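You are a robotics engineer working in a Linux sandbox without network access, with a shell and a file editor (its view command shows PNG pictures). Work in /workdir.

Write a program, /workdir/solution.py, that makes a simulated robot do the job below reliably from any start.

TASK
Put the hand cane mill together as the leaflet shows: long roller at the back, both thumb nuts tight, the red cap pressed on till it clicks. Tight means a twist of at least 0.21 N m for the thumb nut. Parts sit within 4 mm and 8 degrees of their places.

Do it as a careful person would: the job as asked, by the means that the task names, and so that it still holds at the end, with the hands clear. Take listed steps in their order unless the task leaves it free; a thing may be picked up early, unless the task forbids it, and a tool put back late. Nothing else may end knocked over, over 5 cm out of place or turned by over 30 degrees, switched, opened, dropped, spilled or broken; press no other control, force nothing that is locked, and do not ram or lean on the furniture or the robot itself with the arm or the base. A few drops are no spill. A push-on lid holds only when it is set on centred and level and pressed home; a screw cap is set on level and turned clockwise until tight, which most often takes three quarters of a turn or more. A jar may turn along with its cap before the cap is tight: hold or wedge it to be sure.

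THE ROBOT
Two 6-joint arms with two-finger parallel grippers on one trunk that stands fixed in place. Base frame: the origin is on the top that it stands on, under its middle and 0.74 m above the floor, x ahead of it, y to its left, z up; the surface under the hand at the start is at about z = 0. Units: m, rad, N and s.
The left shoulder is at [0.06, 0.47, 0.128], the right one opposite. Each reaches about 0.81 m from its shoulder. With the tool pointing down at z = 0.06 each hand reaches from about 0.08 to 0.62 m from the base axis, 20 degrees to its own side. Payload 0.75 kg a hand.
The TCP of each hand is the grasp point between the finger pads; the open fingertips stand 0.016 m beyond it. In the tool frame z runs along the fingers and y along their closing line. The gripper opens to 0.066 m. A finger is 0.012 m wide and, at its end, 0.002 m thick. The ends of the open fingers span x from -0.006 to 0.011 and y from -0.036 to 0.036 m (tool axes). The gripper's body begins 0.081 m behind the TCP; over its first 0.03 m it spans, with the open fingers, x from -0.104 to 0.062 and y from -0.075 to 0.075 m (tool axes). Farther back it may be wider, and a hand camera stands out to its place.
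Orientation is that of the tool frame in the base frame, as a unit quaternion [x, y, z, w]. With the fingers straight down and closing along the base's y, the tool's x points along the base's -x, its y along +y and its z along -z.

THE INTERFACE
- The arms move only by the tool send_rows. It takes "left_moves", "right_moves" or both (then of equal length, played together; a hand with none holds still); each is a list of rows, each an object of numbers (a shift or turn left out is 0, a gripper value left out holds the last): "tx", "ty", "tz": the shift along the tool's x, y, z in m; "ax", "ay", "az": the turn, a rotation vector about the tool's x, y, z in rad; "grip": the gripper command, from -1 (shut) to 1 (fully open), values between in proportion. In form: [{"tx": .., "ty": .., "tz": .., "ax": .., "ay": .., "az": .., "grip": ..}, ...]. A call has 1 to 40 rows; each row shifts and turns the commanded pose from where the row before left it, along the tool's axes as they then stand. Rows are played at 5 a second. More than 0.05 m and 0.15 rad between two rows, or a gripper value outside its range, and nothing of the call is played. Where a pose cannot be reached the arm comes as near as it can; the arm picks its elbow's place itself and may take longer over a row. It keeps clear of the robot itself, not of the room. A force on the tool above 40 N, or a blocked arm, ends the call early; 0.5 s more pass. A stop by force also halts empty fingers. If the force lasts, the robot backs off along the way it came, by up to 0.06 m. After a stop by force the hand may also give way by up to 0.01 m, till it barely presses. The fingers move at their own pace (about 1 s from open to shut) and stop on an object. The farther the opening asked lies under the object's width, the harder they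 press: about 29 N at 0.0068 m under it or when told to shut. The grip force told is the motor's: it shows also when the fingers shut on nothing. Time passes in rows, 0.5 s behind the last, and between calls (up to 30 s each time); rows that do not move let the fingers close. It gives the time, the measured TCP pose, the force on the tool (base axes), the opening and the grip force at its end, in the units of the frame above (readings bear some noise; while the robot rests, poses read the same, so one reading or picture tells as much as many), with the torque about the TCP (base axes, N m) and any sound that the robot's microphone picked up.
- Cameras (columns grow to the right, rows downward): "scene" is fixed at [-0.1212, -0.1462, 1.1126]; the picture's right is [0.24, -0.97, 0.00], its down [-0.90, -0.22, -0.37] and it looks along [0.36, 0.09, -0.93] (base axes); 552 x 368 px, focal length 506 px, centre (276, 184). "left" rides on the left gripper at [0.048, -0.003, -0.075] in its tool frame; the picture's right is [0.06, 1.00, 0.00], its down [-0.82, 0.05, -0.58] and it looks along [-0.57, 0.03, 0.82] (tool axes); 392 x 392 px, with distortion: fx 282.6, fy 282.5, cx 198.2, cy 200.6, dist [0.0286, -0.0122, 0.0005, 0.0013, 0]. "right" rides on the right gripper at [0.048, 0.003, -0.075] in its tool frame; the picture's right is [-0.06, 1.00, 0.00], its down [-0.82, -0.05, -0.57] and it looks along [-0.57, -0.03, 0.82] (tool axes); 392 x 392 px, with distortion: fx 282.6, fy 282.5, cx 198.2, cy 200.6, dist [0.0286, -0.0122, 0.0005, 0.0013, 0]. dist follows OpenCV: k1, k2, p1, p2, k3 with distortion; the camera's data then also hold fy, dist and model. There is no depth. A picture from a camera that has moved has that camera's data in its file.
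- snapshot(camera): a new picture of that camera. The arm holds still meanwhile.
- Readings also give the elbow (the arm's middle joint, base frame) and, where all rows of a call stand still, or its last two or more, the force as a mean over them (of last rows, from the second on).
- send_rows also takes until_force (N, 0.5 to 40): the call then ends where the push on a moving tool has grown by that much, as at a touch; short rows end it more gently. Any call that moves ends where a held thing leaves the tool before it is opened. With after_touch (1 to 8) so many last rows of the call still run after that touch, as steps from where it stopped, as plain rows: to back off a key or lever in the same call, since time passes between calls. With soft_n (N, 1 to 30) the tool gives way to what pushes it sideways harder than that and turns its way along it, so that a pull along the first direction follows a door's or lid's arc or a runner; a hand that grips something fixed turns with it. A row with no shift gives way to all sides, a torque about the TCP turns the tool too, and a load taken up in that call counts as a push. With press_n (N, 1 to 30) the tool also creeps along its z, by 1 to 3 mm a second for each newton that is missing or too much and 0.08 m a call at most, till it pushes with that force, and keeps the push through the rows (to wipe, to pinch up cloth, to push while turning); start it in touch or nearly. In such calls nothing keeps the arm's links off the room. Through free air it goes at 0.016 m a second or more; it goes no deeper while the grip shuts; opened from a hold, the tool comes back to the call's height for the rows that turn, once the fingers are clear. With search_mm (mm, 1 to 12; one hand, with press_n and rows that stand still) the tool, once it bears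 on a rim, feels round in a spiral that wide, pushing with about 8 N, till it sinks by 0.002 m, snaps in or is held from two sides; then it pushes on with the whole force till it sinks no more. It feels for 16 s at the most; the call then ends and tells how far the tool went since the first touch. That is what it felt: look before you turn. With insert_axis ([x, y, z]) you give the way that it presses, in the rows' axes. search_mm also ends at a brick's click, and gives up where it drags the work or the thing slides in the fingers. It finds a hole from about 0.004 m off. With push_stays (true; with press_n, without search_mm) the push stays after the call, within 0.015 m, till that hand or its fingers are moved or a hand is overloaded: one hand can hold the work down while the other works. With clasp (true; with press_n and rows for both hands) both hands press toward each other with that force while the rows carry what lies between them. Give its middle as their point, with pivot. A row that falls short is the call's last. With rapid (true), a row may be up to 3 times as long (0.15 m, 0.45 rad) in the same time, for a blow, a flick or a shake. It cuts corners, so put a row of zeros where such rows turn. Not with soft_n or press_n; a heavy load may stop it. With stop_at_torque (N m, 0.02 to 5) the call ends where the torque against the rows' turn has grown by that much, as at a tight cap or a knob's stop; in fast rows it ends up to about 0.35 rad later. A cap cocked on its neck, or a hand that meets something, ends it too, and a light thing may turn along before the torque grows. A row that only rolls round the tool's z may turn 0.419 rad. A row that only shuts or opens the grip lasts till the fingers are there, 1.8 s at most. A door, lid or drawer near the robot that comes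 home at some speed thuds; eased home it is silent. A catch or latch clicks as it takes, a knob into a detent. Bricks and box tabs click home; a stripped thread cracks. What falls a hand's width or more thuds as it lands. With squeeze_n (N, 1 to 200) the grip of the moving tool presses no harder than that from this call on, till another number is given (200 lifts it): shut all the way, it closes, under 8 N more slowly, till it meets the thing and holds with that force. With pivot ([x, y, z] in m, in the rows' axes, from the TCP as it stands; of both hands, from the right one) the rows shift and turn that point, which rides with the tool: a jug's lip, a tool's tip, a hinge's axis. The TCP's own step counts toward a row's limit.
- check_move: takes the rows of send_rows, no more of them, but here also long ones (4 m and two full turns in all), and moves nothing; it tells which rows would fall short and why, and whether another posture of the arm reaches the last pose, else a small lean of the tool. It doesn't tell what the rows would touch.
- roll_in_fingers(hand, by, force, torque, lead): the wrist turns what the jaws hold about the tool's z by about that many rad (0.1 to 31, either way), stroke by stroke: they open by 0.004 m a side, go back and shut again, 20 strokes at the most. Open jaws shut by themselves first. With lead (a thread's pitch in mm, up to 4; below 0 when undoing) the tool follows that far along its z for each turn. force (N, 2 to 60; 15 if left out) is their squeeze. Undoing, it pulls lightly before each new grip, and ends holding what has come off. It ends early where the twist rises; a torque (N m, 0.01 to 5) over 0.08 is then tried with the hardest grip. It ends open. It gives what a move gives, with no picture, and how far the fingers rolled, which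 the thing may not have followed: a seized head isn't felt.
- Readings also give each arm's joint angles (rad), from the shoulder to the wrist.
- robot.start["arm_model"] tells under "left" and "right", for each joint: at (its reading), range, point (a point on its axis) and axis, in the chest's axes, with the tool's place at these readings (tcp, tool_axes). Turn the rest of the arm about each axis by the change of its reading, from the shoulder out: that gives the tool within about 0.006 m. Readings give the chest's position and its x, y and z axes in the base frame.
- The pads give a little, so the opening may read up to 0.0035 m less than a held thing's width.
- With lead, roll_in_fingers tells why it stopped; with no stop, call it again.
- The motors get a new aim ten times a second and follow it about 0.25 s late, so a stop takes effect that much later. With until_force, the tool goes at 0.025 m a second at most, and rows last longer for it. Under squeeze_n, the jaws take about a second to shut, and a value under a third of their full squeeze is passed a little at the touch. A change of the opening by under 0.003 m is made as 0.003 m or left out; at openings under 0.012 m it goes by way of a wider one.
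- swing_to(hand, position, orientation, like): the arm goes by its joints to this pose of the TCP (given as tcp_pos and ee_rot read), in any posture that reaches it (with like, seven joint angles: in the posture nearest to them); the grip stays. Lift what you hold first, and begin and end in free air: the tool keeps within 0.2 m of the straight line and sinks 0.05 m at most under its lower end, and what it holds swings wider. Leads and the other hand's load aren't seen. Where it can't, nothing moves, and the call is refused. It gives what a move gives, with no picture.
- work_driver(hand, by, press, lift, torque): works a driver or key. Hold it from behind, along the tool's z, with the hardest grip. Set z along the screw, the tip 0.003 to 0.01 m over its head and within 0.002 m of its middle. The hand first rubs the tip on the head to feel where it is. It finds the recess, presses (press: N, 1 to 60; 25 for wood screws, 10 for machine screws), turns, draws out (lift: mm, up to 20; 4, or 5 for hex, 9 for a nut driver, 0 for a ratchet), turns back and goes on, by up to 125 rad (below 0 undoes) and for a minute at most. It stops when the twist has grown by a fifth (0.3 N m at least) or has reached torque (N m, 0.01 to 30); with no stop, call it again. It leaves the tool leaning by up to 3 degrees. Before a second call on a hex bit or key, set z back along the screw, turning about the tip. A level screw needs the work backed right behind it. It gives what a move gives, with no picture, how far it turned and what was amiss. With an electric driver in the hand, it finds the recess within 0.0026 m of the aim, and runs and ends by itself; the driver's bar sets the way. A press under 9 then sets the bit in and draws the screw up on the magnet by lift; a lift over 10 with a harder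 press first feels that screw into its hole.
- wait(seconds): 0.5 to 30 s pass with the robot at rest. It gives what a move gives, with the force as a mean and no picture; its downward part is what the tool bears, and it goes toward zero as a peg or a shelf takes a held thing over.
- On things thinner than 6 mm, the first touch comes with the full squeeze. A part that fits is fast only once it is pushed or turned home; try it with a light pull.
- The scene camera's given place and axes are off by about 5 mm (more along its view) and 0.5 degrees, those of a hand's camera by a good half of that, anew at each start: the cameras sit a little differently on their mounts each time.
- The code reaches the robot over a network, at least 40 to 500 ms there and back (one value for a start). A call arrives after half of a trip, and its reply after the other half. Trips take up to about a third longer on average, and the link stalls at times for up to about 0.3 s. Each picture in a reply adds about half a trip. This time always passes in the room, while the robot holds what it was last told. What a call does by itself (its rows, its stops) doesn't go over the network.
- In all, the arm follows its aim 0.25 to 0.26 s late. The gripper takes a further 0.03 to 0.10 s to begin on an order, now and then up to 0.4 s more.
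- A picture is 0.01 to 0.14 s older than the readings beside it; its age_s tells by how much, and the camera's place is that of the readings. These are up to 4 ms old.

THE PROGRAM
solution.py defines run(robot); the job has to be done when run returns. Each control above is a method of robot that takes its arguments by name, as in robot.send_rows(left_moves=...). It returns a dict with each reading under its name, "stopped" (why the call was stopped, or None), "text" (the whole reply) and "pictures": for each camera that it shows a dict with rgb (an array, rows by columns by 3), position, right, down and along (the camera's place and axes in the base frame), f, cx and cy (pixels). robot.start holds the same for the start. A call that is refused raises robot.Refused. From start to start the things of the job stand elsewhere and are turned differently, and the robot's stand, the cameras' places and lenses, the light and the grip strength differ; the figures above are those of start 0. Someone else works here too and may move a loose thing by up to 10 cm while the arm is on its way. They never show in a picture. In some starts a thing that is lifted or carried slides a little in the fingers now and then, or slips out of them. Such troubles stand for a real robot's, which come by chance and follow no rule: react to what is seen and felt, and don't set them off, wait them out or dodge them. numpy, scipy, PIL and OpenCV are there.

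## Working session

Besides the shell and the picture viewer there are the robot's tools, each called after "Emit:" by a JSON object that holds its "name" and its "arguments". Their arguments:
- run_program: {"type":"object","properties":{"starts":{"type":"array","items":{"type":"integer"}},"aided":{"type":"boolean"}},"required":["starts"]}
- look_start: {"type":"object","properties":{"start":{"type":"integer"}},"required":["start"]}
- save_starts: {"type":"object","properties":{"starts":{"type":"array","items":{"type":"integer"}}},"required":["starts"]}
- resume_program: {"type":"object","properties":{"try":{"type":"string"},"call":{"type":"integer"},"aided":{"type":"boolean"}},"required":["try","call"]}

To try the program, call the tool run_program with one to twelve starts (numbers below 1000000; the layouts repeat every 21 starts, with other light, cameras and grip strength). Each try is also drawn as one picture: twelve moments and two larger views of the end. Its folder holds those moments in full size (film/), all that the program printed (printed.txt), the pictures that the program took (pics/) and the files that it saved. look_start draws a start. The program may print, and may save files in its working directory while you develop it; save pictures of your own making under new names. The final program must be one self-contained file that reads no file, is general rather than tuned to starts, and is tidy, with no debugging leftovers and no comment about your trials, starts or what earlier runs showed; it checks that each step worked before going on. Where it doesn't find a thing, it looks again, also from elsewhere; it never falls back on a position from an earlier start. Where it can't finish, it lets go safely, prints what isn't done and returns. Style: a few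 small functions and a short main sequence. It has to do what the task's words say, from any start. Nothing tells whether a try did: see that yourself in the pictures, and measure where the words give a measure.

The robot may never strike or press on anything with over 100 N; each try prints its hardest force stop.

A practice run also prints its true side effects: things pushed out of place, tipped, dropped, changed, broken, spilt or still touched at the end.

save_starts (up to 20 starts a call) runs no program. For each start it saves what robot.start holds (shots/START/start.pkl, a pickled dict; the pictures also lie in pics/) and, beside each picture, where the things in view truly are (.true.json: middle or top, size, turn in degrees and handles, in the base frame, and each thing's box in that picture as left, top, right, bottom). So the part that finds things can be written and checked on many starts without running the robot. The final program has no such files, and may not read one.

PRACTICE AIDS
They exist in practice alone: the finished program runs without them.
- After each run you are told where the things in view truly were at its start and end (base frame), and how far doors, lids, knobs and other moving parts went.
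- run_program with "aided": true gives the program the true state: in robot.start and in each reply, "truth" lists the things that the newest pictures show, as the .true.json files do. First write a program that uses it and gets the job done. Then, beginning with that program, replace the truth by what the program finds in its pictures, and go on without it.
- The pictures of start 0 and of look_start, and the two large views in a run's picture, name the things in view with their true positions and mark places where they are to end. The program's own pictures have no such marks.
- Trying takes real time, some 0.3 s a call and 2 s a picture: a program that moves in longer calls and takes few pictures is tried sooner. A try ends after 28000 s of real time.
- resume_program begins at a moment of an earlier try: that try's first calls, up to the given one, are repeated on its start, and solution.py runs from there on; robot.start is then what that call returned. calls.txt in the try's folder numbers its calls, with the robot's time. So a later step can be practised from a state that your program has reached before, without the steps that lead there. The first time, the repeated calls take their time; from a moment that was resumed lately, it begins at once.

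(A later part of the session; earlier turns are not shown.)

```bash
cd /workdir && cat src/d_vision.py src/e_arm.py
```

```text
# ---------------------------------------------------------------- fitting shapes to pictures

Fit = namedtuple('Fit', 'pose quality count')


def camera_pose(picture):
    axes = np.array([picture['right'], picture['down'], picture['along']]).T
    return frame(np.array(picture['position']) * 1000, Rotation.from_matrix(axes).as_rotvec())


class View:
    """A picture, the pose of its camera, and the (shape, pose) pairs that may hide things in it."""

    def __init__(self, picture, camera, screens=()):
        self.image = picture['rgb'].astype(np.float32) / 255
        self.size = np.array(self.image.shape[1::-1])
        self.focal = np.array([picture['f'], picture.get('fy', picture['f'])])
        self.centre = np.array([picture['cx'], picture['cy']]) - 0.5
        self.dist = np.array(picture.get('dist', np.zeros(5)), float)
        self.camera, self.screens = camera, list(screens)

    def pixels(self, points):
        local = apply(inv(self.camera), points)
        x, y = np.moveaxis(local[..., :2] / np.maximum(local[..., 2:], 1), -1, 0)
        r2, (k1, k2, p1, p2, _) = np.minimum(x * x + y * y, 1.5), self.dist
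        gain = 1 + k1 * r2 + k2 * r2 * r2
        return np.stack([x * gain + 2 * p1 * x * y + p2 * (r2 + 2 * x * x),
                         y * gain + 2 * p2 * x * y + p1 * (r2 + 2 * y * y)], -1) * self.focal + self.centre

    def rays(self, pixels):
        flat = cv2.undistortPoints(((np.reshape(pixels, (-1, 1, 2)) - self.centre) / self.focal), np.eye(3), self.dist)
        return unit(np.c_[flat[:, 0], np.ones(len(flat))] @ self.camera[:3, :3].T)

    def sees(self, points, screens=()):
        eye, pixels = self.camera[:3, 3], self.pixels(points)
        seen = ((pixels > 2) & (pixels < self.size - 3)).all(1) & ((points - eye) @ self.camera[:3, 2] > 20)
        for shape, pose in [*self.screens, *screens]:
            back = inv(pose)
            seen[seen] = ~shape.hides(apply(back, eye), apply(back, points[seen] + 2 * unit(eye - points[seen])), 0.7)
        return seen

    def edges(self, shape, pose, screens=(), spacing=3):
        """The shape's visible edge points: places, inward directions, pixels, inward pixel normals, cues."""
        eye = self.camera[:3, 3]
        step = spacing * norm(apply(pose, shape.middle) - eye) / self.focal[0]
        points, along, cues = shape.outline(apply(inv(pose), eye), step)
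        points, along = apply(pose, points), along @ pose[:3, :3].T
        seen = self.sees(points, screens)
        points, along, cues = points[seen], along[seen], cues[seen]
        pixels = self.pixels(points)
        normals = unit(self.pixels(points + 0.1 * along) - pixels)[:, ::-1] * [1, -1]
        return points, unit(np.cross(along, points - eye)), pixels, normals, cues

    def sample(self, pixels):
        pixels = pixels.astype(np.float32)
        return cv2.remap(self.image, pixels[..., 0], pixels[..., 1], cv2.INTER_LINEAR, borderMode=cv2.BORDER_REPLICATE)

    def contrast(self, pixels, normals, cues, span):
        """The colour step of the right kind at each offset along the normals."""
        line = pixels[:, None] + np.arange(-span - 2, span + 3)[:, None] * normals[:, None]
        side = (normals[:, ::-1] * [1, -1])[:, None]
        colours = sum(self.sample(line + k * side) for k in (-1, 0, 1)) / 3
        steps = (colours[:, 2:] - colours[:, :-2]) / (colours.mean((1, 2)) + 0.1)[:, None, None]
        return np.where(cues[:, None] > 0, (steps * COLOUR_STEPS[cues][:, None]).sum(2).clip(0), norm(steps, axis=2))

    def nearest_edges(self, pixels, normals, cues, span):
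        """Offsets of the likeliest edges along the normals, and weights from 0 to 1."""
        contrast = self.contrast(pixels, normals, cues, span)
        a, b, c = contrast[:, :-2], contrast[:, 1:-1], contrast[:, 2:]
        offsets = np.arange(-span, span + 1) + np.clip(0.5 * (a - c) / np.minimum(a - 2 * b + c, -1e-6), -0.5, 0.5)
        strength = b * ((b >= a) & (b > c))
        best = np.arange(len(b)), (np.sqrt(strength) * np.exp(-0.8 * (offsets / span) ** 2)).argmax(1)
        return offsets[best], np.clip((strength[best] - 0.04) / 0.1, 0, 1)


def slide(view, shape, pose, span, screens=()):
    """Shifts the pose across the picture to where its outline meets the most edges."""
    points, _, pixels, normals, cues = view.edges(shape, pose, screens, 4)
    if len(points) < 10:
        return pose
    reach = int(1.42 * span) + 1
    support = cv2.GaussianBlur(np.tanh(5 * view.contrast(pixels, normals, cues, reach)), (7, 1), 1)
    shifts = np.mgrid[-span:span + 1, -span:span + 1].reshape(2, -1).T
    columns = np.round(normals @ shifts.T).astype(int) + reach + 1
    score = np.take_along_axis(support, columns, 1).mean(0) - 0.03 * (norm(shifts, axis=1) / span) ** 2
    was, now = view.rays([pixels.mean(0), pixels.mean(0) + shifts[score.argmax()]])
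    return frame((now - was) * norm(points.mean(0) - view.camera[:3, 3])) @ pose


def fit(views, shape, guess, sigma, about=None, start=None, spans=(5, 3, 2, 2), screens=()):
    """Fits a shape's edges to the views. The guess holds within sigma (three shifts and turns of frame about)."""
    about = frame(guess[:3, 3]) if about is None else about
    grip, pose = inv(guess) @ about, guess if start is None else start
    prior = np.diag(1 / np.array(sigma, float) ** 2)
    for span in spans:
        here, rows = pose @ grip, []
        for view in views:
            points, inward, pixels, normals, cues = view.edges(shape, pose, screens)
            if len(points):
                offsets, weights = view.nearest_edges(pixels, normals, cues, span)
                gain = ((view.pixels(points + 0.1 * inward) - pixels) * normals).sum(1) / 0.1
                pull = gain[:, None] * inward @ here[:3, :3]
                rows.append(np.c_[pull, np.cross(apply(inv(here), points), pull), offsets, weights])
        if sum(map(len, rows)) < 10:
            return Fit(pose, 0, 0)
        rows, step = np.vstack(rows), np.zeros(6)
        slopes, offsets, weights = rows[:, :6], rows[:, 6], rows[:, 7]
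        for scale in np.array([0.6, 0.35, 0.25, 0.25]) * span:
            trust = 0.25 * weights / (scale + (offsets - slopes @ step) ** 2 / scale) ** 2
            step = np.linalg.solve(slopes.T @ (trust[:, None] * slopes) + prior,
                                   slopes.T @ (trust * offsets) - prior @ gap(about, here))
        pose = here @ nudge(step) @ inv(grip)
    return Fit(pose, np.mean(weights * (abs(offsets - slopes @ step) < 0.8)), len(rows))


# ---------------------------------------------------------------- arms

LINKS = np.array([[0, 0, 0], [60, 0, 300], [0, 0, 300], [0, 0, 0], [0, 0, 0], [0, 0, 200]])
AXES = np.eye(3)[[2, 1, 1, 2, 1, 2]]
LOWEST = np.array([-2.9, -1.7, 0.42, -2.9, 0.3, -2.9])
HIGHEST = np.array([2.9, 1.15, 2.95, 2.9, 2.14, 2.9])
OPEN = 66


class Arm:
    """One arm. Its poses are true ones; the offsets of its joint readings and their friction are allowed for."""

    def __init__(self, robot, side):
        self.robot, self.side = robot, side
        self.shoulder = np.array([60, 470 if side == 'left' else -470, 128])
        self.zero, self.way = np.zeros(6), np.ones(6)
        self.read(robot.start)
        self.aim, self.drift = self.pose, np.zeros(6)
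        self.mount = self.told_mount = inv(self.pose) @ camera_pose(robot.start['pictures'][side])
        self.held = self.grasp = self.first_grasp = None

    def chain(self, angles):
        """The frames of the six joints, and of the tool."""
        poses = [frame(self.shoulder)]
        for angle, axis, link in zip(angles, AXES, LINKS):
            poses.append(poses[-1] @ frame(turn=axis * angle))
            poses[-1][:3, 3] += poses[-1][:3, :3] @ link
        return poses

    def forward(self, angles):
        return self.chain(angles)[-1]

    def solve(self, pose):
        """Joint angles for a tool pose, elbow up; None beyond the arm's length."""
        wrist = pose[:3, 3] - LINKS[5, 2] * pose[:3, 2] - self.shoulder
        upper, fore, kink = norm(LINKS[1]), LINKS[2, 2], np.arctan2(LINKS[1, 0], LINKS[1, 2])
        cosine = (wrist @ wrist - upper ** 2 - fore ** 2) / (2 * upper * fore)
        if abs(cosine) > 1:
            return None
        bend, waist = np.arccos(cosine), np.arctan2(wrist[1], wrist[0])
        lift = np.arctan2(norm(wrist[:2]), wrist[2]) - np.arctan2(fore * np.sin(bend), upper + fore * cosine) - kink
        rest = inv(spin(waist) @ frame(turn=(0, lift + bend + kink, 0))) @ pose
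        return np.array([waist, lift, bend + kink, np.arctan2(rest[1, 2], rest[0, 2]), tilt_of(rest),
                         np.arctan2(rest[2, 1], -rest[2, 0])])

    def base_room(self, pose):
        """How far the hand is from the zone round the arm's own base that the robot keeps it out of."""
        points = apply(pose, [(0, 39, -94), (0, -39, -94), (0, 31, -33), (0, -31, -33)]) - [*self.shoulder[:2], 52]
        return (norm(np.maximum(points, [-np.inf, -np.inf, 0]), axis=1) - [152, 152, 142, 142]).min()

    def reaches(self, pose, margin=0):
        angles = self.solve(pose)
        return (angles is not None and ((angles > LOWEST + margin) & (angles < HIGHEST - margin)).all()
                and self.base_room(pose) > 0)

    @property
    def joints(self):
        return self.angles + self.zero

    @property
    def pose(self):
        return self.forward(self.joints)

    @property
    def load(self):
        """The pose of the thing in the fingers."""
        return self.pose @ self.grasp

    def read(self, reply):
        pose = frame(np.array(reply[self.side + '_tcp_pos']) * 1000,
                     Rotation.from_quat(reply[self.side + '_ee_rot']).as_rotvec())
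        self.angles = self.solve(pose)
        self.width = reply[self.side + '_grip_width'] * 1000
        self.reply = reply

    def lag(self, angles, way):
        """How far each joint's aim must lead the joint to move it the given way, against weight and friction."""
        poses = self.chain(angles)
        elbow, wrist, tool = (apply(inv(poses[1]), poses[k][:3, 3])[0] / 1000 for k in (2, 3, 6))
        load = 0.9 * elbow + wrist + 0.5 * tool
        sag = np.array([0, -23 * load, -16 * (wrist + 0.5 * tool - 1.5 * elbow), 0, -20 * (tool - wrist), 0])
        friction = np.array([2.3, 4 + 12 * abs(load), 8, 4, 4.5, 3])
        return (sag + way * friction) / 1000 + self.drift

    def send(self, aims, **options):
        """Plays rows through the given aims of the tool. False if the robot stopped short."""
        rows = []
        for aim in aims:
            step = gap(self.aim, aim) * [.001, .001, .001, 1, 1, 1]
            rows.append(dict(zip(('tx', 'ty', 'tz', 'ax', 'ay', 'az'), map(float, step))))
            self.aim = aim
        for first in range(0, len(rows), 40):
            self.read(self.robot.send_rows(**{self.side + '_moves': rows[first:first + 40]}, **options))
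            if self.reply['stopped'] or 'out of reach' in self.reply['text']:
                self.rezero()
                return False
        return True

    def rezero(self):
        """Gives the robot a known aim that leaves the arm where it is."""
        self.aim, self.drift = self.forward(self.angles + self.lag(self.angles, 0) - self.drift), np.zeros(6)
        self.read(self.robot.swing_to(hand=self.side, position=(self.aim[:3, 3] / 1000).tolist(),
                                      orientation=Rotation.from_matrix(self.aim[:3, :3]).as_quat().tolist(),
                                      like=self.reply[self.side + '_joint angles']))

    def follow(self, path, pace=30, free=True):
        """Moves through joint angles at about pace mm a row. In free air it learns from where it ends."""
        here, lead, aims = self.joints, self.solve(self.aim) - self.angles, []
        moved = np.zeros(6, bool)
        for there in path:
            change = there - here
            rows = int(max(norm(gap(self.forward(here), self.forward(there))[:3]) / pace,
                           abs(change).sum() / (0.004 * pace))) + 1
            moved |= abs(change) > 4e-4
            self.way = np.where(abs(change) > 4e-4, np.sign(change), self.way)
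            for k in range(1, rows + 1):
                angles = here + change * k / rows - self.zero
                aims.append(self.forward(angles + np.where(moved, self.lag(angles, self.way), lead)))
            here = there
        done = self.send(aims + 3 * aims[-1:])
        if free and not done:
            raise Trouble('the %s arm stopped short' % self.side)
        if free:
            self.drift += 0.4 * moved * (self.solve(self.aim) - self.angles - self.lag(self.angles, self.way))

    def line(self, goal, start=None):
        """Joint angles along the straight way to a pose."""
        start = self.pose if start is None else start
        step = gap(start, goal)
        count = int(max(norm(step[:3]) / 15, norm(step[3:]) / 0.1)) + 1
        path = [self.solve(start @ nudge(step * k / count)) for k in range(1, count + 1)]
        if any(angles is None for angles in path):
            raise Trouble('a pose is out of reach')
        return path

    def move(self, goal, pace=8, free=True):
        self.follow(self.line(goal), pace, free)

    def grip(self, width, **options):
        row = {'grip': float(np.clip(2 * width / OPEN - 1, -1, 1))}
        self.read(self.robot.send_rows(**{self.side + '_moves': [row]}, **options))

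    def bodies(self, angles, width=None):
        """The arm's links and its load as (shape, pose)."""
        poses = self.chain(angles)
        parts = [(hand(round(width or self.width)), poses[6]), (UPPER_ARM, poses[2] @ frame(-LINKS[1])),
                 (FOREARM, poses[3] @ frame(-LINKS[2]))]
        return parts + [(self.held.shape, poses[6] @ self.grasp)] if self.held else parts

    def look(self):
        picture = self.robot.snapshot(camera=self.side)['pictures'][self.side]
        self.angles = self.solve(camera_pose(picture) @ inv(self.told_mount))
        return View(picture, self.pose @ self.mount, [(Shape(*fingers(self.width)), self.pose)])
```

```bash
cd /workdir && cat src/f_bench.py src/g_plan.py
```

```text
# ---------------------------------------------------------------- the bench: what stands where, and moving over it

FIXTURES = [(Shape(rod((60, 0), (60, 75)), rod((35, 75), (35, 600))), frame()),
            *[(Shape(rod((105, 0), (105, 12)), rod((70, 12), (70, 150))), frame((60, y, 0))) for y in (-470, 470)]]


class Thing:
    def __init__(self, name, pose):
        self.name, self.shape, self.pose = name, SHAPES[name], pose
        self.known = self.fitted = False

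    @property
    def middle(self):
        return apply(self.pose, self.shape.middle)


class Bench:
    def __init__(self, robot):
        self.robot = robot
        self.arms = [Arm(robot, 'left'), Arm(robot, 'right')]
        self.things, self.foot = [], None

    def other(self, arm):
        return self.arms[arm is self.arms[0]]

    def standing(self, *omit):
        """All things that no hand holds, as (shape, pose)."""
        omit += tuple(arm.held for arm in self.arms)
        return [(thing.shape, thing.pose) for thing in self.things if thing not in omit]

    def obstacles(self, arm, *omit):
        other = self.other(arm)
        return self.standing(*omit) + FIXTURES + other.bodies(other.joints)

    def room(self, arm, path, obstacles):
        """The least clearance on the way from where the arm is through a list of joint angles."""
        least = 30
        for a, b in zip([arm.joints, *path], path):
            for angles in np.linspace(a, b, int(abs(b - a) @ [30, 30, 20, 10, 10, 5]) + 2)[1:]:
                least = min(least, clearance(arm.bodies(angles), obstacles), arm.base_room(arm.forward(angles)) + 20)
        return least

    def travel(self, arm, goal):
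        """Takes the tool to a pose in free air, over whatever is in the way."""
        if not arm.reaches(goal):
            raise Trouble('a pose is out of reach')
        obstacles, end = self.obstacles(arm), arm.solve(goal)
        needed = min(20, *(clearance(arm.bodies(angles), obstacles) - 2 for angles in (arm.joints, end)))
        routes = [[end]] + [[raised(arm, arm.pose, z), raised(arm, goal, z), end] for z in (130, 190, 250, 320, 400)]
        for route in routes:
            if self.room(arm, route, obstacles) >= needed:
                return arm.follow(route, 25 if arm.held else 35)
        raise Trouble('no free way for the %s arm' % arm.side)

    def park(self, arm):
        side = np.sign(arm.shoulder[1])
        rest = frame((270, 540 * side, 310)) @ tool_axes(0.3 * side, 0)
        if norm(gap(arm.pose, rest)[:3]) > 30:
            self.travel(arm, rest)

    def mill(self, *omit):
        """The foot and what has been put on it, as one shape."""
        return merged([(thing.shape, inv(self.foot.pose) @ thing.pose) for thing in self.things
                       if (thing.fitted or thing is self.foot) and thing not in omit])

    def move_mill(self, pose):
        shift = pose @ inv(self.foot.pose)
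        for thing in self.things:
            if thing.fitted or thing is self.foot:
                thing.pose = shift @ thing.pose


def raised(arm, pose, z):
    """Joint angles that hold the tool at height z or more over a pose, drawn in as far as its reach asks."""
    pose = above(pose, max(0, z - pose[2, 3]))
    inward = unit((arm.shoulder - pose[:3, 3]) * [1, 1, 0])
    for pull in range(0, 300, 15):
        if arm.reaches(frame(pull * inward) @ pose):
            return arm.solve(frame(pull * inward) @ pose)
    return arm.solve(frame(arm.shoulder + [0, 0, z - 128] - 300 * inward) @ tool_axes(np.arctan2(*-inward[1::-1]), 0.3))


def bearing(arm, point):
    return np.arctan2(point[1] - arm.shoulder[1], point[0] - arm.shoulder[0])


def viewpoint(arm, target, distance, heading, slant):
    """The tool pose from which the hand's camera sees the target in the middle, looking slant off the vertical."""
    pose = tool_axes(heading, slant - 35 * DEG)
    camera = pose @ arm.mount
    return frame(target - distance * camera[:3, 2] - camera[:3, 3]) @ pose


# ---------------------------------------------------------------- calibration

def calibrate_camera(arm):
    """Finds where the camera sits on the hand, from the fingertips in its picture."""
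    view = arm.look()
    view.screens = []
    tips = Shape(*fingers(arm.width, FINGER[:2]))
    found = fit([view], tips, arm.pose, [3, 3, 4, .004, .004, .004], view.camera, spans=(30, 15, 6, 3, 2, 2))
    arm.mount = inv(found.pose) @ view.camera
    return found.quality


def varied_viewpoints(bench, arm, target, count):
    """Free poses for looking at a point, with joint angles as unlike each other as can be."""
    goals = [viewpoint(arm, target, distance, bearing(arm, target) + aside, slant) for distance, aside, slant in
             itertools.product((220, 280, 340), (0, -.6, .6, -1.3, 1.3), (.6, .3, .9))]
    goals = [goal for goal in goals if arm.reaches(goal) and goal[2, 3] > 150
             and clearance(arm.bodies(arm.solve(goal)), bench.obstacles(arm)) > 25]
    angles, chosen = np.array([arm.solve(goal) for goal in goals]) * [2, 1, 1, 1, 1, .3], [0]
    while len(chosen) < min(count, len(goals)):
        chosen.append(norm(angles[:, None] - angles[chosen], axis=2).min(1).argmax())
    return [goals[i] for i in sorted(chosen, key=lambda i: angles[i, 5])]


def calibrate_joints(bench):
    """Finds the offsets of the joint readings, and the foot's place, from several views of the foot."""
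    foot, sights = bench.foot, []
    for arm in bench.arms:
        guess = foot.pose
        for goal in varied_viewpoints(bench, arm, apply(foot.pose, (0, 0, FLOOR)), 6):
            bench.travel(arm, goal)
            view = arm.look()
            found = fit([view], foot.shape, guess, [15, 15, 15, .05, .05, .08], start=slide(view, foot.shape, guess, 40),
                        spans=(12, 8, 5, 3, 2, 2))
            if found.quality > 0.45:
                sights.append((arm, arm.angles, inv(view.camera) @ found.pose))
        bench.park(arm)

    def misfit(values):
        place, zeros = spin(values[2], (*values[:2], 0)), dict(zip(bench.arms, values[3:].reshape(2, 6)))
        errors = [gap(place, arm.forward(angles + zeros[arm]) @ arm.mount @ seen) / [.6, .6, 1, .004, .004, .003]
                  for arm, angles, seen in sights]
        return np.concatenate([*errors, values[3:] / 0.04])

    values = least_squares(misfit, np.r_[foot.pose[:2, 3], yaw_of(foot.pose), np.zeros(12)], loss='soft_l1',
                           x_scale='jac').x
    foot.pose = spin(values[2], (*values[:2], 0))
    for arm, zero in zip(bench.arms, values[3:].reshape(2, 6)):
        arm.zero = zero
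    return values, misfit(values)[:-12].reshape(-1, 6) * [.6, .6, 1, 4, 4, 3]


# ---------------------------------------------------------------- choosing an arm and a grip

PAD = np.array([3, 0, 13])
Plan = namedtuple('Plan', 'cost arm grasp seat')


def grips(thing):
    """Tool poses that hold an upright thing."""
    hold = HOLDS[thing.name]
    for lean, heading in itertools.product(np.radians([0, 12, 24, 36, 45, -12, -24, -36]), range(0, 360, hold.flats or 15)):
        height = hold.tips + 3.1 * np.cos(lean) + 5 * np.sin(abs(lean))
        yield thing.pose @ frame((0, 0, height)) @ tool_axes(heading * DEG, lean) @ frame(-PAD)


def effort(arm, pose, rise, width, obstacles):
    """How awkward it is to work at a tool pose and rise from it; infinite if that can't be done."""
    poses = [pose, above(pose, rise)]
    if not all(arm.reaches(pose, 0.08) for pose in poses):
        return np.inf
    angles = [arm.solve(pose) for pose in poses]
    room = min(clearance(arm.bodies(joints, width), obstacles) for joints in angles)
    if room < 1.5:
        return np.inf
    return ((np.pi - tilt_of(pose)) / (15 * DEG) + 8 * max(0, 1.0 - angles[1][2]) + 0.4 * abs(angles[0][5])
            + 30 / (room + 3) + 0.4 * max(0, 18 - arm.base_room(pose)))


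def opening(thing):
    return min(OPEN, HOLDS[thing.name].width + 14)


def plan_move(bench, thing, seats, rise, arms):
    """The least awkward way to take a thing and bring it to one of the seats, or None."""
    best, obstacles = Plan(np.inf, None, None, None), bench.standing(thing) + FIXTURES
    for arm in arms:
        known = {}
        for grip in grips(thing):
            taking, grasp = effort(arm, grip, 50, opening(thing), obstacles), inv(grip) @ thing.pose
            for seat in seats if taking < best.cost else ():
                pose = seat @ inv(grasp)
                key = tuple(np.round(pose[:3] * [20, 20, 20, .3]).ravel())
                if key not in known:
                    known[key] = effort(arm, pose, rise, min(OPEN, HOLDS[thing.name].width + 8), obstacles)
                best = min(best, Plan(taking + 1.5 * known[key], arm, grasp, seat), key=lambda plan: plan.cost)
    return best


def turns(pose, step, end=360):
    return [pose @ spin(angle * DEG) for angle in np.arange(0, end, step)]


def free_spots(bench, thing):
    """Free places on the table, those that both arms reach best first."""
    spots = np.mgrid[60:480:20, -300:301:20, :1].reshape(3, -1).T
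    room = np.min([shape.distance(apply(inv(pose), spots + [0, 0, z])) for z in (5, 20)
                   for shape, pose in bench.standing(thing) + FIXTURES], 0) - norm(thing.shape.points[:, :2], axis=1).max()
    reach = np.max([norm(spots[:, :2] - arm.shoulder[:2], axis=1) for arm in bench.arms], 0)
    order = np.argsort(np.maximum(reach, 500) - 1.5 * np.minimum(room, 60))
    return spots[order[room[order] > 20]]
```

```bash
cd /workdir && cat src/h_hands.py dev/lib.py dev/proto.py solution.py dev/l.sh dev/d.sh
```

```text
# ---------------------------------------------------------------- looking closely

def sight(bench, arm, thing, span, sigma):
    """Corrects a loose thing's pose from a new picture; False if it isn't there."""
    view, screens = arm.look(), bench.standing(thing)
    flats = HOLDS[thing.name].flats
    guesses = turns(thing.pose, 7.5 if flats == 30 else 15, 90) if flats in (30, 90) and not thing.known else [thing.pose]
    found = max((fit([view], thing.shape, guess, sigma, start=slide(view, thing.shape, guess, span, screens), screens=screens)
                 for guess in guesses), key=lambda found: found.quality)
    if found.quality > 0.25:
        thing.pose, thing.known = found.pose, True
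    return found.quality > 0.25


def check_load(bench, arm, view):
    """Corrects where the thing sits in the fingers, in which it may slide and swing."""
    thing, pad, screens = arm.held, arm.pose @ frame(PAD), bench.standing()
    if arm.width < HOLDS[thing.name].width - 6:
        raise Trouble('the %s left the fingers' % thing.name)
    found = fit([view], thing.shape, arm.pose @ arm.first_grasp, (1.2, .3, 1.2, .01, .03, .03), pad, arm.load, screens=screens)
    if found.quality < 0.45:
        for swing in np.radians([0, -8, 8, -16, 16, -26, 26]):
            guess = pad @ frame(turn=(0, swing, 0)) @ inv(pad) @ arm.load
            other = fit([view], thing.shape, guess, (4, .4, 4, .015, .1, .05), pad,
                        slide(view, thing.shape, guess, 20, screens), screens=screens)
            if other.quality > found.quality + 0.08:
                found, arm.first_grasp = other, inv(arm.pose) @ other.pose
    arm.grasp = inv(arm.pose) @ found.pose
    log('LOAD', thing.name, round(found.quality, 2), gap(frame(PAD), arm.grasp @ inv(arm.planned) @ frame(PAD)) / [1, 1, 1, DEG, DEG, DEG], round(arm.width, 1))


def check_mill(bench, arm, view, span=10):
    screens = [(thing.shape, thing.pose) for thing in bench.things if not thing.fitted and thing not in (bench.foot, arm.held)]
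    screens += [(arm.held.shape, arm.load)] if arm.held else []
    mill, pose = bench.mill(), bench.foot.pose
    found = fit([view], mill, pose, (2, 2, 1.5, .008, .008, .008), start=slide(view, mill, pose, span, screens), screens=screens)
    if found.quality > 0.3:
        bench.move_mill(found.pose)
    return found.quality > 0.3


def check_shaft(bench, arm, view, roller):
    """Corrects the turn and the lean of a roller that stands in its bush."""
    screens = bench.standing(roller) + ([(arm.held.shape, arm.load)] if arm.held else [])
    found = max((fit([view], roller.shape, roller.pose @ spin(turn), (.3, .3, .3, .008, .008, .15), screens=screens)
                 for turn in np.radians([0, -15, 15])), key=lambda found: found.quality)
    if found.count > 25 and found.quality > 0.3:
        roller.pose = found.pose


# ---------------------------------------------------------------- taking and placing

def take(bench, thing, seats, rise):
    """Takes a thing with a grip that suits one of the seats, and returns the plan."""
    for _ in range(4):
        plan, before = plan_move(bench, thing, seats(), rise, bench.arms), thing.pose
        if not plan.arm:
            raise Trouble('no way to take the %s to its place' % thing.name)
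        arm = plan.arm
        log('PLAN', thing.name, arm.side, round(plan.cost, 1), 'lean', round(180 - tilt_of(plan.grasp) / DEG))
        bench.park(bench.other(arm))
        bench.travel(arm, above(thing.pose @ inv(plan.grasp), 50))
        arm.grip(min(OPEN, opening(thing) + 20))
        if not sight(bench, arm, thing, 25, (6, 6, 1.5, .012, .012, .1)):
            raise Trouble('the %s is not where it was' % thing.name)
        change = gap(before, thing.pose)
        if norm(change[:3]) < 10 and abs(change[5]) < 5 * DEG:
            break
    arm.grip(opening(thing))
    for height, pace, sigma in ((thing.shape.height - HOLDS[thing.name].tips + 8, 10, 2), (0, 4, 1)):
        arm.move(above(thing.pose @ inv(plan.grasp), min(height, 40)), pace)
        if not sight(bench, arm, thing, 8, (sigma, sigma, 1.2, .007, .007, .04)):
            arm.move(above(arm.pose, 50 - height))
            raise Trouble('the %s is not where it was' % thing.name)
    for _ in range(3):
        miss = gap(frame(PAD), inv(arm.pose) @ thing.pose @ inv(plan.grasp) @ frame(PAD))
        log('miss', miss / [1, 1, 1, DEG, DEG, DEG])
        if norm(miss[:3]) < 1.3:
            break
        arm.move(thing.pose @ inv(plan.grasp), 2)
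    miss *= [1, 0, 1, 0, 1, HOLDS[thing.name].flats < 90]
    arm.grasp = arm.first_grasp = frame(PAD) @ nudge(miss) @ frame(-PAD) @ plan.grasp
    arm.planned = plan.grasp
    arm.held = thing
    arm.grip(0)
    arm.move(above(arm.pose, 8), 3)
    arm.move(above(arm.pose, 35), 8)
    check_load(bench, arm, arm.look())
    return plan


def let_go(bench, arm):
    thing = arm.held
    thing.pose = arm.load
    arm.grip(min(OPEN, HOLDS[thing.name].width + 8))
    arm.held = None
    arm.move(above(arm.pose, thing.shape.height - HOLDS[thing.name].tips + 15), 5, free=False)


def bring(arm, seat, offset, pace, free=True):
    """Moves the load to an offset from its seat, given in the seat's axes, and tells where it got to."""
    arm.move(seat @ nudge(offset) @ inv(arm.grasp), pace, free)
    return gap(seat, arm.load)


def watch(bench, arm, base):
    """Looks at the load and at what it is to go onto."""
    view = arm.look()
    check_mill(bench, arm, view)
    if base is not bench.foot:
        check_shaft(bench, arm, view, base)
    check_load(bench, arm, view)


def insert(bench, arm, base, place, ledges, push):
    """Works the load down to its place on a base thing, pecking at the heights at which it may catch."""
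    height, lead = ledges[0] + 12, np.zeros(2)
    bench.travel(arm, above(base.pose @ place, height) @ inv(arm.grasp))
    for peck in range(30):
        if peck % 3 == 0:
            watch(bench, arm, base)
            log('SEEN', gap(base.pose @ place, arm.load) / [1, 1, 1, DEG, DEG, DEG])
        seat = base.pose @ place
        aside = 0.4 * np.sqrt(max(0, peck - 2)) * np.array([np.cos(2.4 * peck), np.sin(2.4 * peck)])
        height = min(height, ledges[0] + 3)
        for _ in range(3):
            at = bring(arm, seat, (*aside + lead, height, 0, 0, 0), 2.5, height > ledges[0])
            log('  over', aside, lead, at / [1, 1, 1, DEG, DEG, DEG])
            if norm(at[:2] - aside - lead) < 0.8:
                break
        track, height = at[:2], at[2] - 2.5
        while at[2] - height < 4 and height > -4:
            height = max([height - 12] + [min(ledge + 2, height - 2.5) for ledge in (*ledges, 0) if ledge < height + 5])
            at = bring(arm, seat, (*track, height, 0, 0, 0), 2, free=False)
            log('  down', round(height, 1), at / [1, 1, 1, DEG, DEG, DEG], arm.reply[arm.side + '_contact_force'])
        if at[2] < ledges[-1] - 4:
            at = bring(arm, seat, (*at[:2], at[2] - push, 0, 0, 0), 2, free=False)
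            log('  push', at / [1, 1, 1, DEG, DEG, DEG], arm.reply[arm.side + '_contact_force'], 'pecks', peck + 1)
            return at
        lead = np.clip(0.7 * lead + 0.3 * (track - at[:2]), -1.5, 1.5)
        height = at[2] + 3
        bring(arm, seat, (*at[:2], height, 0, 0, 0), 3, free=False)
    raise Trouble('the %s does not go in' % arm.held.name)
import glob,os,sys
for f in sorted(glob.glob('/workdir/src/[a-z]_*.py')):
    exec(compile(open(f).read(),f,'exec'),globals())
import json,pickle,time
from mont import mont
np.set_printoptions(precision=2,suppress=True,linewidth=200)
def cam_of(p):
    U,_,V=np.linalg.svd(np.array([p['right'],p['down'],p['along']]).T); T=frame(np.array(p['position'])*1000); T[:3,:3]=U@V; return T
def load_pic(path):
    d=json.load(open(path[:-4]+'.json')); d['rgb']=cv2.imread(path)[:,:,::-1].copy(); return d
def load(path):
    d=load_pic(path); return View(d,cam_of(d))
COLS=((0,255,255),(255,0,255),(255,255,0),(0,0,255),(0,255,0),(255,128,0))
def overlay(view,items,scale=2,screens=(),text='',normals=False):
    im=cv2.resize((view.image[:,:,::-1]*255).astype(np.uint8),None,fx=scale,fy=scale,interpolation=cv2.INTER_CUBIC)
    for k,(shape,pose) in enumerate(items):
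        _,_,px,n,c=view.edges(shape,pose,[s for s in screens if s[0] is not shape],4)
        for (u,v),m in zip(px,n):
            p=(int((u+.5)*scale),int((v+.5)*scale)); cv2.circle(im,p,1 if scale>=2 else 0,COLS[k%6],-1)
            if normals: cv2.line(im,p,(int(p[0]+6*m[0]),int(p[1]+6*m[1])),COLS[k%6])
    if im.shape[0]==im.shape[1]: im=im[::-1,::-1].copy()
    if text: cv2.putText(im,text,(4,14),0,0.5,(0,255,255),1)
    return im
def sheet(ims,cols=4,scale=1.0,out='/tmp/a.png'): mont(ims,out,cols,scale,flip=False)
NAMES={'mill foot':'foot','strainer cup':'cup','bearing plate':'plate','thumb nut':'nut','crank cap':'cap'}
def truth_pose(t):
    n=NAMES.get(t['name'],t['name'])
    if n not in SHAPES: return n,None
    c=np.array(t['centre'])*1000; sh=SHAPES[n]; R=spin(t['yaw']*DEG)
    mid={'foot':np.array([0,-8,60.5])}.get(n,sh.middle)
    if t['tilt']>45: R=R@frame(turn=(0,np.pi/2,0))
    T=frame(c-R[:3,:3]@mid)@R
    if t['tilt']<5 and abs(T[2,3])<1.5: T[2,3]=0
    return n,T
def truth_things(bench,truth):
    for t in (truth['things'] if isinstance(truth,dict) else truth):
        n,T=truth_pose(t)
        if T is not None and not any(o.name==n and norm(o.pose[:3,3]-T[:3,3])<15 for o in bench.things):
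            bench.things.append(Thing(n,T))
            if n=='foot': bench.foot=bench.things[-1]
DBG={'n':0,'on':False,'calls':0}
def name_of(shape): return next((k for k,v in SHAPES.items() if v is shape),'?')
def dbg(view,items,text,screens=()):
    if not DBG['on']: return
    os.makedirs('dbg',exist_ok=True); DBG['n']+=1
    cv2.imwrite(f"dbg/{DBG['n']:04d}.jpg",overlay(view,items,2,screens,f"{DBG['n']} c{DBG['calls']} {text}"))
_fit=fit
def fit(views,shape,guess,sigma,*a,**k):
    r=_fit(views,shape,guess,sigma,*a,**k)
    if DBG['on']:
        dbg(views[-1],[(shape,r.pose)],f'{name_of(shape)} q{r.quality:.2f} n{r.count}',k.get('screens',()))
        log(f"   #{DBG['n']} fit {name_of(shape)} q{r.quality:.2f} n{r.count} d",r.pose[:3,3]-guess[:3,3],gap(guess,r.pose)[3:]/DEG)
    return r
def log(*a):
    with open('log.txt','a') as f: print(f"c{DBG['calls']}",*a,file=f)
TIMES={}; T0=time.time()
def times(): print('wall',round(time.time()-T0),'cpu',round(time.process_time()),{k:(n,round(t)) for k,(n,t) in TIMES.items()})
class Spy:
    def __init__(s,robot): s.r=robot; s.start=robot.start; s.Refused=robot.Refused; DBG['on']=True
    def __getattr__(s,name):
        def call(**k):
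            t0=time.time(); r=getattr(s.r,name)(**k); DBG['calls']+=1; e=TIMES.setdefault(name,[0,0]); e[0]+=1; e[1]+=time.time()-t0
            if r.get('truth'): DBG['truth']=r['truth']
            with open('calls.pkl','ab') as f: pickle.dump((name,k,{a:b for a,b in r.items() if a!='pictures'}),f)
            extra=[l for l in r['text'].split('\n') if not l.startswith(('stops so far','left_','right_','time_s','chest','left joints','right joints'))]
            if extra and name!='snapshot': log('   ROBOT',name,' / '.join(extra)[:600])
            return r
        return call
_follow=Arm.follow
def follow(self,path,pace=30,free=True):
    a0=self.angles.copy(); aim0=self.solve(self.aim); _follow(self,path,pace,free)
    with open('moves.pkl','ab') as f: pickle.dump(dict(side=self.side,a0=a0,aim0=aim0,goal=path[-1]-self.zero,a=self.angles.copy(),aim=self.solve(self.aim),way=self.way.copy(),free=free,pace=pace,held=self.held and self.held.name,call=DBG['calls']),f)
Arm.follow=follow
from lib import *
def setup(robot):
    robot=Spy(robot); b=Bench(robot); truth_things(b,robot.start['truth'])
    DBG['on']=False
    for a in b.arms: calibrate_camera(a); a.rezero()
    for a in b.arms: b.park(a)
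    calibrate_joints(b); DBG['on']=True
    return b
def state(b,path):
    pickle.dump(([(a.zero,a.mount,a.told_mount,a.aim,a.drift,a.way,a.grasp,b.things.index(a.held) if a.held else None) for a in b.arms],[(t.name,t.pose,t.fitted) for t in b.things]),open(path,'wb'))
    log('STATE',path)
def restore(robot,path):
    A,T=pickle.load(open(path,'rb')); st=robot.start
    st['pictures']={s:dict(position=[0,0,0],right=[1,0,0],down=[0,1,0],along=[0,0,1]) for s in('left','right')}
    robot=Spy(robot); robot.start=st; b=Bench(robot)
    for n,p,f in T: t=Thing(n,p); t.fitted=f; b.things.append(t)
    b.foot=next(t for t in b.things if t.name=='foot')
    for a,v in zip(b.arms,A):
        a.zero,a.mount,a.told_mount,a.aim,a.drift,a.way,a.grasp,h=v; a.held=None if h is None else b.things[h]
    return b
def near(b,name,p): return min((t for t in b.things if t.name==name),key=lambda t:norm(t.middle[:2]-p))

def truth_rel(b,t):
    T=DBG['truth']; T=T['things'] if isinstance(T,dict) else T
    f=[x for x in T if x['name']=='mill foot']
    c=[x for x in T if NAMES.get(x['name'],x['name'])==t.name or x['name']==t.name]
    if not f or not c: return None
    F=truth_pose(f[0])[1]; x=min(c,key=lambda x:norm(np.array(x['centre'])*1000-t.middle))
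    return apply(inv(F),np.array(x['centre'])*1000)-[0,0,t.shape.middle[2]],'yaw',x['yaw']-f[0]['yaw'],'tilt',x['tilt']
def refresh(b,t):
    T=DBG['truth']; T=T['things'] if isinstance(T,dict) else T
    t.pose=min((p for n,p in map(truth_pose,T) if n==t.name),key=lambda p:norm(p[:3,3]-t.pose[:3,3])); log('moved',t.pose[:3,3])
def step(b,name,place,ledges,yawstep=15,push=8,base=None,t=None):
    base=base or b.foot
    t=t or min((t for t in b.things if t.name==name and not t.fitted),key=lambda t:norm(t.middle-b.foot.middle)); log('=====',name,t.pose[:3,3])
    seats=lambda: turns(base.pose@place if yawstep>15 else base.pose@place@spin(yaw_of(inv(base.pose)@t.pose)),yawstep)
    try: plan=take(b,t,seats,ledges[0]+15)
    except Trouble as e:
        log('TROUBLE',e)
        if 'not where' not in str(e): raise
        b.robot.snapshot(camera='scene'); refresh(b,t); plan=take(b,t,seats,ledges[0]+15)
    a=plan.arm; place=inv(base.pose)@plan.seat if yawstep<=15 else min(turns(place,yawstep),key=lambda p:norm(gap(base.pose@p,plan.seat)[3:]))
    if yawstep<=15: place=frame(locals()['seats']()[0][:3,3]*0+ (inv(base.pose)@seats()[0])[:3,3])@spin(yaw_of(place))
    insert(b,a,base,place,ledges,push); return t,a,base.pose@place
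def finish(b,t,a,seat):
    let_go(b,a); v=a.look(); t.pose=seat; check_mill(b,a,v); t.fitted=True
    log('RESULT',t.name,truth_rel(b,t)); print(t.name,truth_rel(b,t),DBG['calls'])
def extras2(b): b.things+=[Thing('rack',spin(92*DEG,(396,331,0))),Thing('leaflet',spin(-1.6*DEG,(532,99,0))),Thing('cap',frame((264,502,0))),Thing('nut',frame((96,-287,0)))]
import sys; sys.path.insert(0,'/workdir/dev')
from proto import *
def run(robot):
    b=restore(robot,'/workdir/dev/s2_roll.pkl')
    for t in b.things:
        if 'roller' in t.name: t.pose=above(t.pose,-2)
    for p in STUDS: finish(b,*step(b,'spacer',frame((*p,30)),[91],push=3))
    state(b,'/workdir/dev/s2_spacer.pkl')
    finish(b,*step(b,'plate',frame((0,PLATE_Y,99)),[50.5,26,22,8.5],360,push=4))
    state(b,'/workdir/dev/s2_plate.pkl')
#!/bin/bash
# last run's log: l.sh [grep -v pattern] [from-call]
cd /workdir; r=$(ls -d runs/* | tail -1); date +%H:%M; tail -${3:-12} $r/printed.txt | grep -v '^  File "<\|robot_link\|runpy\|\^\^'; grep -v "${1:-#}" $r/log.txt | awk -v n=${2:-0} '{c=substr($1,2)+0} c>=n' | tr -s ' ' | cut -c1-170
#!/bin/bash
# usage: d.sh run cols scale n1 n2 ...  (a-b ranges allowed)
cd /workdir; python3 - "$@" 2>/dev/null <<'PY'
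import sys,glob,cv2; sys.path.insert(0,'dev')
from mont import mont
r=sorted(glob.glob(f'runs/{sys.argv[1]}*'))[-1]; ns=[]
for a in sys.argv[4:]:
    p=a.split('-'); ns+=range(int(p[0]),int(p[-1])+1)
ims=[cv2.imread(f'{r}/dbg/{n:04d}.jpg') for n in ns]
mont([i for i in ims if i is not None],cols=int(sys.argv[2]),scale=float(sys.argv[3]),flip=False)
PY
```

View /workdir/start0/pics/000_scene.png

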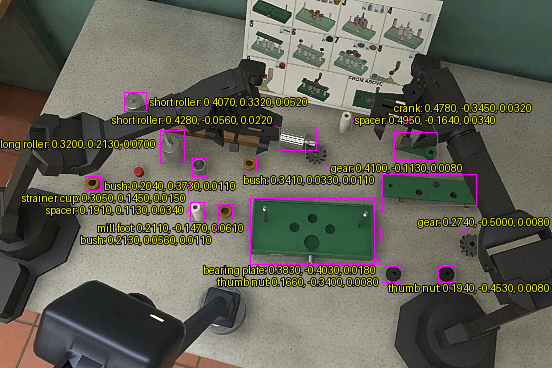

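```bash
cd /workdir && ls runs | tail -25 && ls runs/021_start2 && cat runs/020_start2/log.txt | grep -v '#' | awk '{c=substr($1,2)+0} c>=154' | tr -s ' ' | cut -c1-150 | head -120
```

```text
003_start0
004_start0
005_start0
006_start10
006_start12
006_start2
006_start4
007_start0
007_start13
007_start8
008_start2
009_start2
010_start2
011_start2
012_start2
013_start2
013_start4
014_start2
015_start2
016_start2
017_start2
018_start2
019_start2
020_start2
021_start2
calls.pkl
calls.txt
dbg
film
film.png
log.txt
moves.pkl
pics
printed.txt
solution.py
c154 RESULT bush (array([39.48, 0.78, 16.75]), 'yaw', 14.0, 'tilt', 0)
c154 STATE /workdir/dev/s2_bush.pkl
c154 ===== short roller [219. 252. 0.]
c154 PLAN short roller left 2.8 lean 0
c155 ROBOT send_rows stops so far: 1, the hardest at 40 N
c156 ROBOT send_rows stops so far: 1, the hardest at 40 N
c158 ROBOT send_rows stops so far: 1, the hardest at 40 N
c159 ROBOT send_rows stops so far: 1, the hardest at 40 N
c161 ROBOT send_rows stops so far: 1, the hardest at 40 N
c162 miss [ 1.08 0.8 -1.05 0.13 -0.26 -0.38]
c163 ROBOT send_rows stops so far: 1, the hardest at 40 N
c163 miss [-1.1 2.16 0.02 -0.21 -0.36 -0.46]
c164 ROBOT send_rows stops so far: 1, the hardest at 40 N
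c164 miss [ 1.92 -0.43 -0.83 -0.14 0.46 0.13]
c165 ROBOT send_rows stops so far: 1, the hardest at 40 N
c166 ROBOT send_rows stops so far: 1, the hardest at 40 N
c167 ROBOT send_rows stops so far: 1, the hardest at 40 N
c168 ROBOT send_rows stops so far: 1, the hardest at 40 N
c169 LOAD short roller 0.79 [-0.7 -0.01 0.34 0.16 -1.28 -0.31] 9.6
c170 ROBOT send_rows stops so far: 1, the hardest at 40 N
c171 LOAD short roller 0.64 [-0.36 -0.01 -0.08 0.03 -1.48 -0.21] 9.6
c171 SEEN [-2.74 -0.73 26.81 -0.59 0. -0.64]
c172 ROBOT send_rows stops so far: 1, the hardest at 40 N
c172 over [0. 0.] [0. 0.] [-0.14 -0.16 18.23 0.01 0.22 0.16]
c173 ROBOT send_rows stops so far: 1, the hardest at 40 N
c173 down 13.2 [ 1.29 -0.27 13.98 0.06 -0.16 0.21] [0.7, -0.4, -1.8]
c174 ROBOT send_rows stops so far: 1, the hardest at 40 N
c174 down 10.7 [-0.02 -0.44 10.77 0.01 -0.05 -0.11] [0.3, -0.8, -0.5]
c175 ROBOT send_rows stops so far: 1, the hardest at 40 N
c175 down 2 [ 0.03 0.19 2.54 0.01 -0.08 -0.02] [0.5, -0.5, -1.8]
c176 ROBOT send_rows stops so far: 1, the hardest at 40 N
c176 down -0.5 [ 0.15 -0.44 -0.76 0. -0.08 -0.14] [-0.1, -0.9, -1.6]
c177 ROBOT send_rows stops so far: 1, the hardest at 40 N
c177 down -3.0 [ 0.16 -0.79 -2.09 -0.09 -0.14 0.18] [-0.7, -0.8, 4.3]
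c178 ROBOT send_rows stops so far: 1, the hardest at 40 N
c178 down -5.5 [-0.28 -1.53 -2.13 -0.4 -0.03 0.04] [-0.4, -0.1, 7.0]
c179 ROBOT send_rows stops so far: 1, the hardest at 40 N
c179 push [-0.59 -2.55 -2.15 -0.55 0.02 0.05] [-1.0, 0.8, 13.2] pecks 1
c180 ROBOT send_rows stops so far: 1, the hardest at 40 N
c181 ROBOT send_rows stops so far: 1, the hardest at 40 N
c182 RESULT short roller (array([-39.67, 0.25, 21. ]), 'yaw', 136.0, 'tilt', 0)
c182 ===== short roller [554. 370. 0.]
c182 PLAN short roller left 3.4 lean 0
c183 ROBOT send_rows stops so far: 1, the hardest at 40 N
c184 ROBOT send_rows stops so far: 1, the hardest at 40 N
c185 ROBOT send_rows stops so far: 1, the hardest at 40 N
c187 ROBOT send_rows stops so far: 1, the hardest at 40 N
c188 ROBOT send_rows stops so far: 1, the hardest at 40 N
c190 ROBOT send_rows stops so far: 1, the hardest at 40 N
c191 miss [-1.22 -2.14 -2.57 -0.06 -0.39 -0.02]
c192 ROBOT send_rows stops so far: 1, the hardest at 40 N
c192 miss [ 0.96 -0.19 1.14 0.21 0.19 -0.36]
c193 ROBOT send_rows stops so far: 1, the hardest at 40 N
c193 miss [-0.59 0.55 0.08 -0.19 -0.23 -0.04]
c194 ROBOT send_rows stops so far: 1, the hardest at 40 N
c195 ROBOT send_rows stops so far: 1, the hardest at 40 N
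c196 ROBOT send_rows stops so far: 1, the hardest at 40 N
c197 LOAD short roller 0.78 [-0.57 0. -0.13 0.01 -0.58 0.15] 9.6
c198 ROBOT send_rows stops so far: 1, the hardest at 40 N
c199 LOAD short roller 0.69 [-0.51 0.03 0.08 -0.08 -0.5 -0.13] 9.6
c199 SEEN [ 0.42 3.43 28.09 0.99 0.18 -0.07]
c200 ROBOT send_rows stops so far: 1, the hardest at 40 N
c200 over [0. 0.] [0. 0.] [ 0.51 -2.06 19.54 -0.12 0.08 0.44]
c201 ROBOT send_rows stops so far: 1, the hardest at 40 N
c201 over [0. 0.] [0. 0.] [ 0.4 0.49 19.82 0.2 0.06 0.17]
c202 ROBOT send_rows stops so far: 1, the hardest at 40 N
c202 down 14.8 [ 0.41 -0.22 14.93 -0.31 -0.23 -0.26] [-0.2, 0.0, -1.8]
c203 ROBOT send_rows stops so far: 1, the hardest at 40 N
c203 down 12.3 [ 0.07 0.52 12.16 -0.14 -0.08 -0.06] [4.3, -10.4, -2.5]
c204 ROBOT send_rows stops so far: 1, the hardest at 40 N
c204 down 9.8 [-0.75 0.59 11.03 -0.11 0.24 -0.03] [3.8, -9.2, -2.3]
c205 ROBOT send_rows stops so far: 1, the hardest at 40 N
c205 down 2 [-1.12 0.47 2.75 -0.04 0.15 -0.04] [-0.4, -0.2, -2.4]
c206 ROBOT send_rows stops so far: 1, the hardest at 40 N
c206 down -0.5 [-0.37 1.13 -0.81 0.12 0.14 0. ] [4.8, -11.8, -3.5]
c207 ROBOT send_rows stops so far: 1, the hardest at 40 N
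c207 down -3.0 [-0.16 -0.8 -2.21 -0.3 0.09 -0.04] [-1.3, 1.9, -0.2]
c208 ROBOT send_rows stops so far: 1, the hardest at 40 N
c208 down -5.5 [-0.28 -0.62 -2.16 -0.05 0.16 0.02] [-0.1, -0.8, 6.0]
c209 ROBOT send_rows stops so far: 1, the hardest at 40 N
c209 push [-2.15 -0.74 -1.91 -0.1 0.57 0.12] [-0.1, -2.3, 11.8] pecks 1
c210 ROBOT send_rows stops so far: 1, the hardest at 40 N
c211 ROBOT send_rows stops so far: 1, the hardest at 40 N
c212 RESULT short roller (array([39.41, 1.77, 21. ]), 'yaw', 195.0, 'tilt', 0)
c212 ===== long roller [470. 342. 0.]
c212 PLAN long roller left 3.1 lean 0
c213 ROBOT send_rows stops so far: 1, the hardest at 40 N
c214 ROBOT send_rows stops so far: 1, the hardest at 40 N
c216 ROBOT send_rows stops so far: 1, the hardest at 40 N
c217 ROBOT send_rows stops so far: 1, the hardest at 40 N
c219 ROBOT send_rows stops so far: 1, the hardest at 40 N
c220 miss [ 0.19 0.33 -2.54 0.28 -0.08 1.07]
c221 ROBOT send_rows stops so far: 1, the hardest at 40 N
c221 miss [ 0.21 -0.22 2.39 -0.02 0.02 0.18]
c222 ROBOT send_rows stops so far: 1, the hardest at 40 N
c222 miss [ 0.54 0.52 -1.87 -0.14 -0.07 -0.01]
c223 ROBOT send_rows stops so far: 1, the hardest at 40 N
c224 ROBOT send_rows stops so far: 1, the hardest at 40 N
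c225 ROBOT send_rows stops so far: 1, the hardest at 40 N
c226 ROBOT send_rows stops so far: 1, the hardest at 40 N
c227 LOAD long roller 0.56 [ 0.26 0.06 -1.88 -0.52 0.31 -0.17] 9.6
c228 ROBOT send_rows stops so far: 1, the hardest at 40 N
c229 LOAD long roller 0.46 [ 0.16 0.06 -1.67 -0.48 0.29 -0.38] 9.6
c229 SEEN [ 1.46 1.49 26.5 0.34 0.17 0.14]
c230 ROBOT send_rows stops so far: 1, the hardest at 40 N
c230 over [0. 0.] [0. 0.] [ 0.79 -1.19 19.24 -0.21 -0.2 0.05]
c231 ROBOT send_rows stops so far: 1, the hardest at 40 N
c231 over [0. 0.] [0. 0.] [ 0.04 -0.29 17.28 -0.06 -0.04 0.07]
c232 ROBOT send_rows stops so far: 1, the hardest at 40 N
c232 down 12.3 [ 0.03 -0.91 12.49 0.09 0.14 0.2 ] [0.9, -1.2, -2.2]
c233 ROBOT send_rows stops so far: 1, the hardest at 40 N
c233 down 9.8 [-0.19 -0.97 9.55 -0.15 0.04 0.01] [1.2, -2.0, -1.3]
c234 ROBOT send_rows stops so far: 1, the hardest at 40 N
c234 down 2 [-1.5 -1.38 7.94 -0.09 0.46 0.04] [0.8, -4.2, 11.5]
c235 ROBOT send_rows stops so far: 1, the hardest at 40 N
c235 push [-3.25 -2.04 7.87 -0.43 0.6 -0.03] [-1.6, 2.3, 7.4] pecks 1
c236 ROBOT send_rows stops so far: 1, the hardest at 40 N
c237 ROBOT send_rows stops so far: 1, the hardest at 40 N
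c238 RESULT long roller (array([ 0.76, 24.13, 21.35]), 'yaw', 180.0, 'tilt', 0)
c238 STATE /workdir/dev/s2_roll.pkl
```

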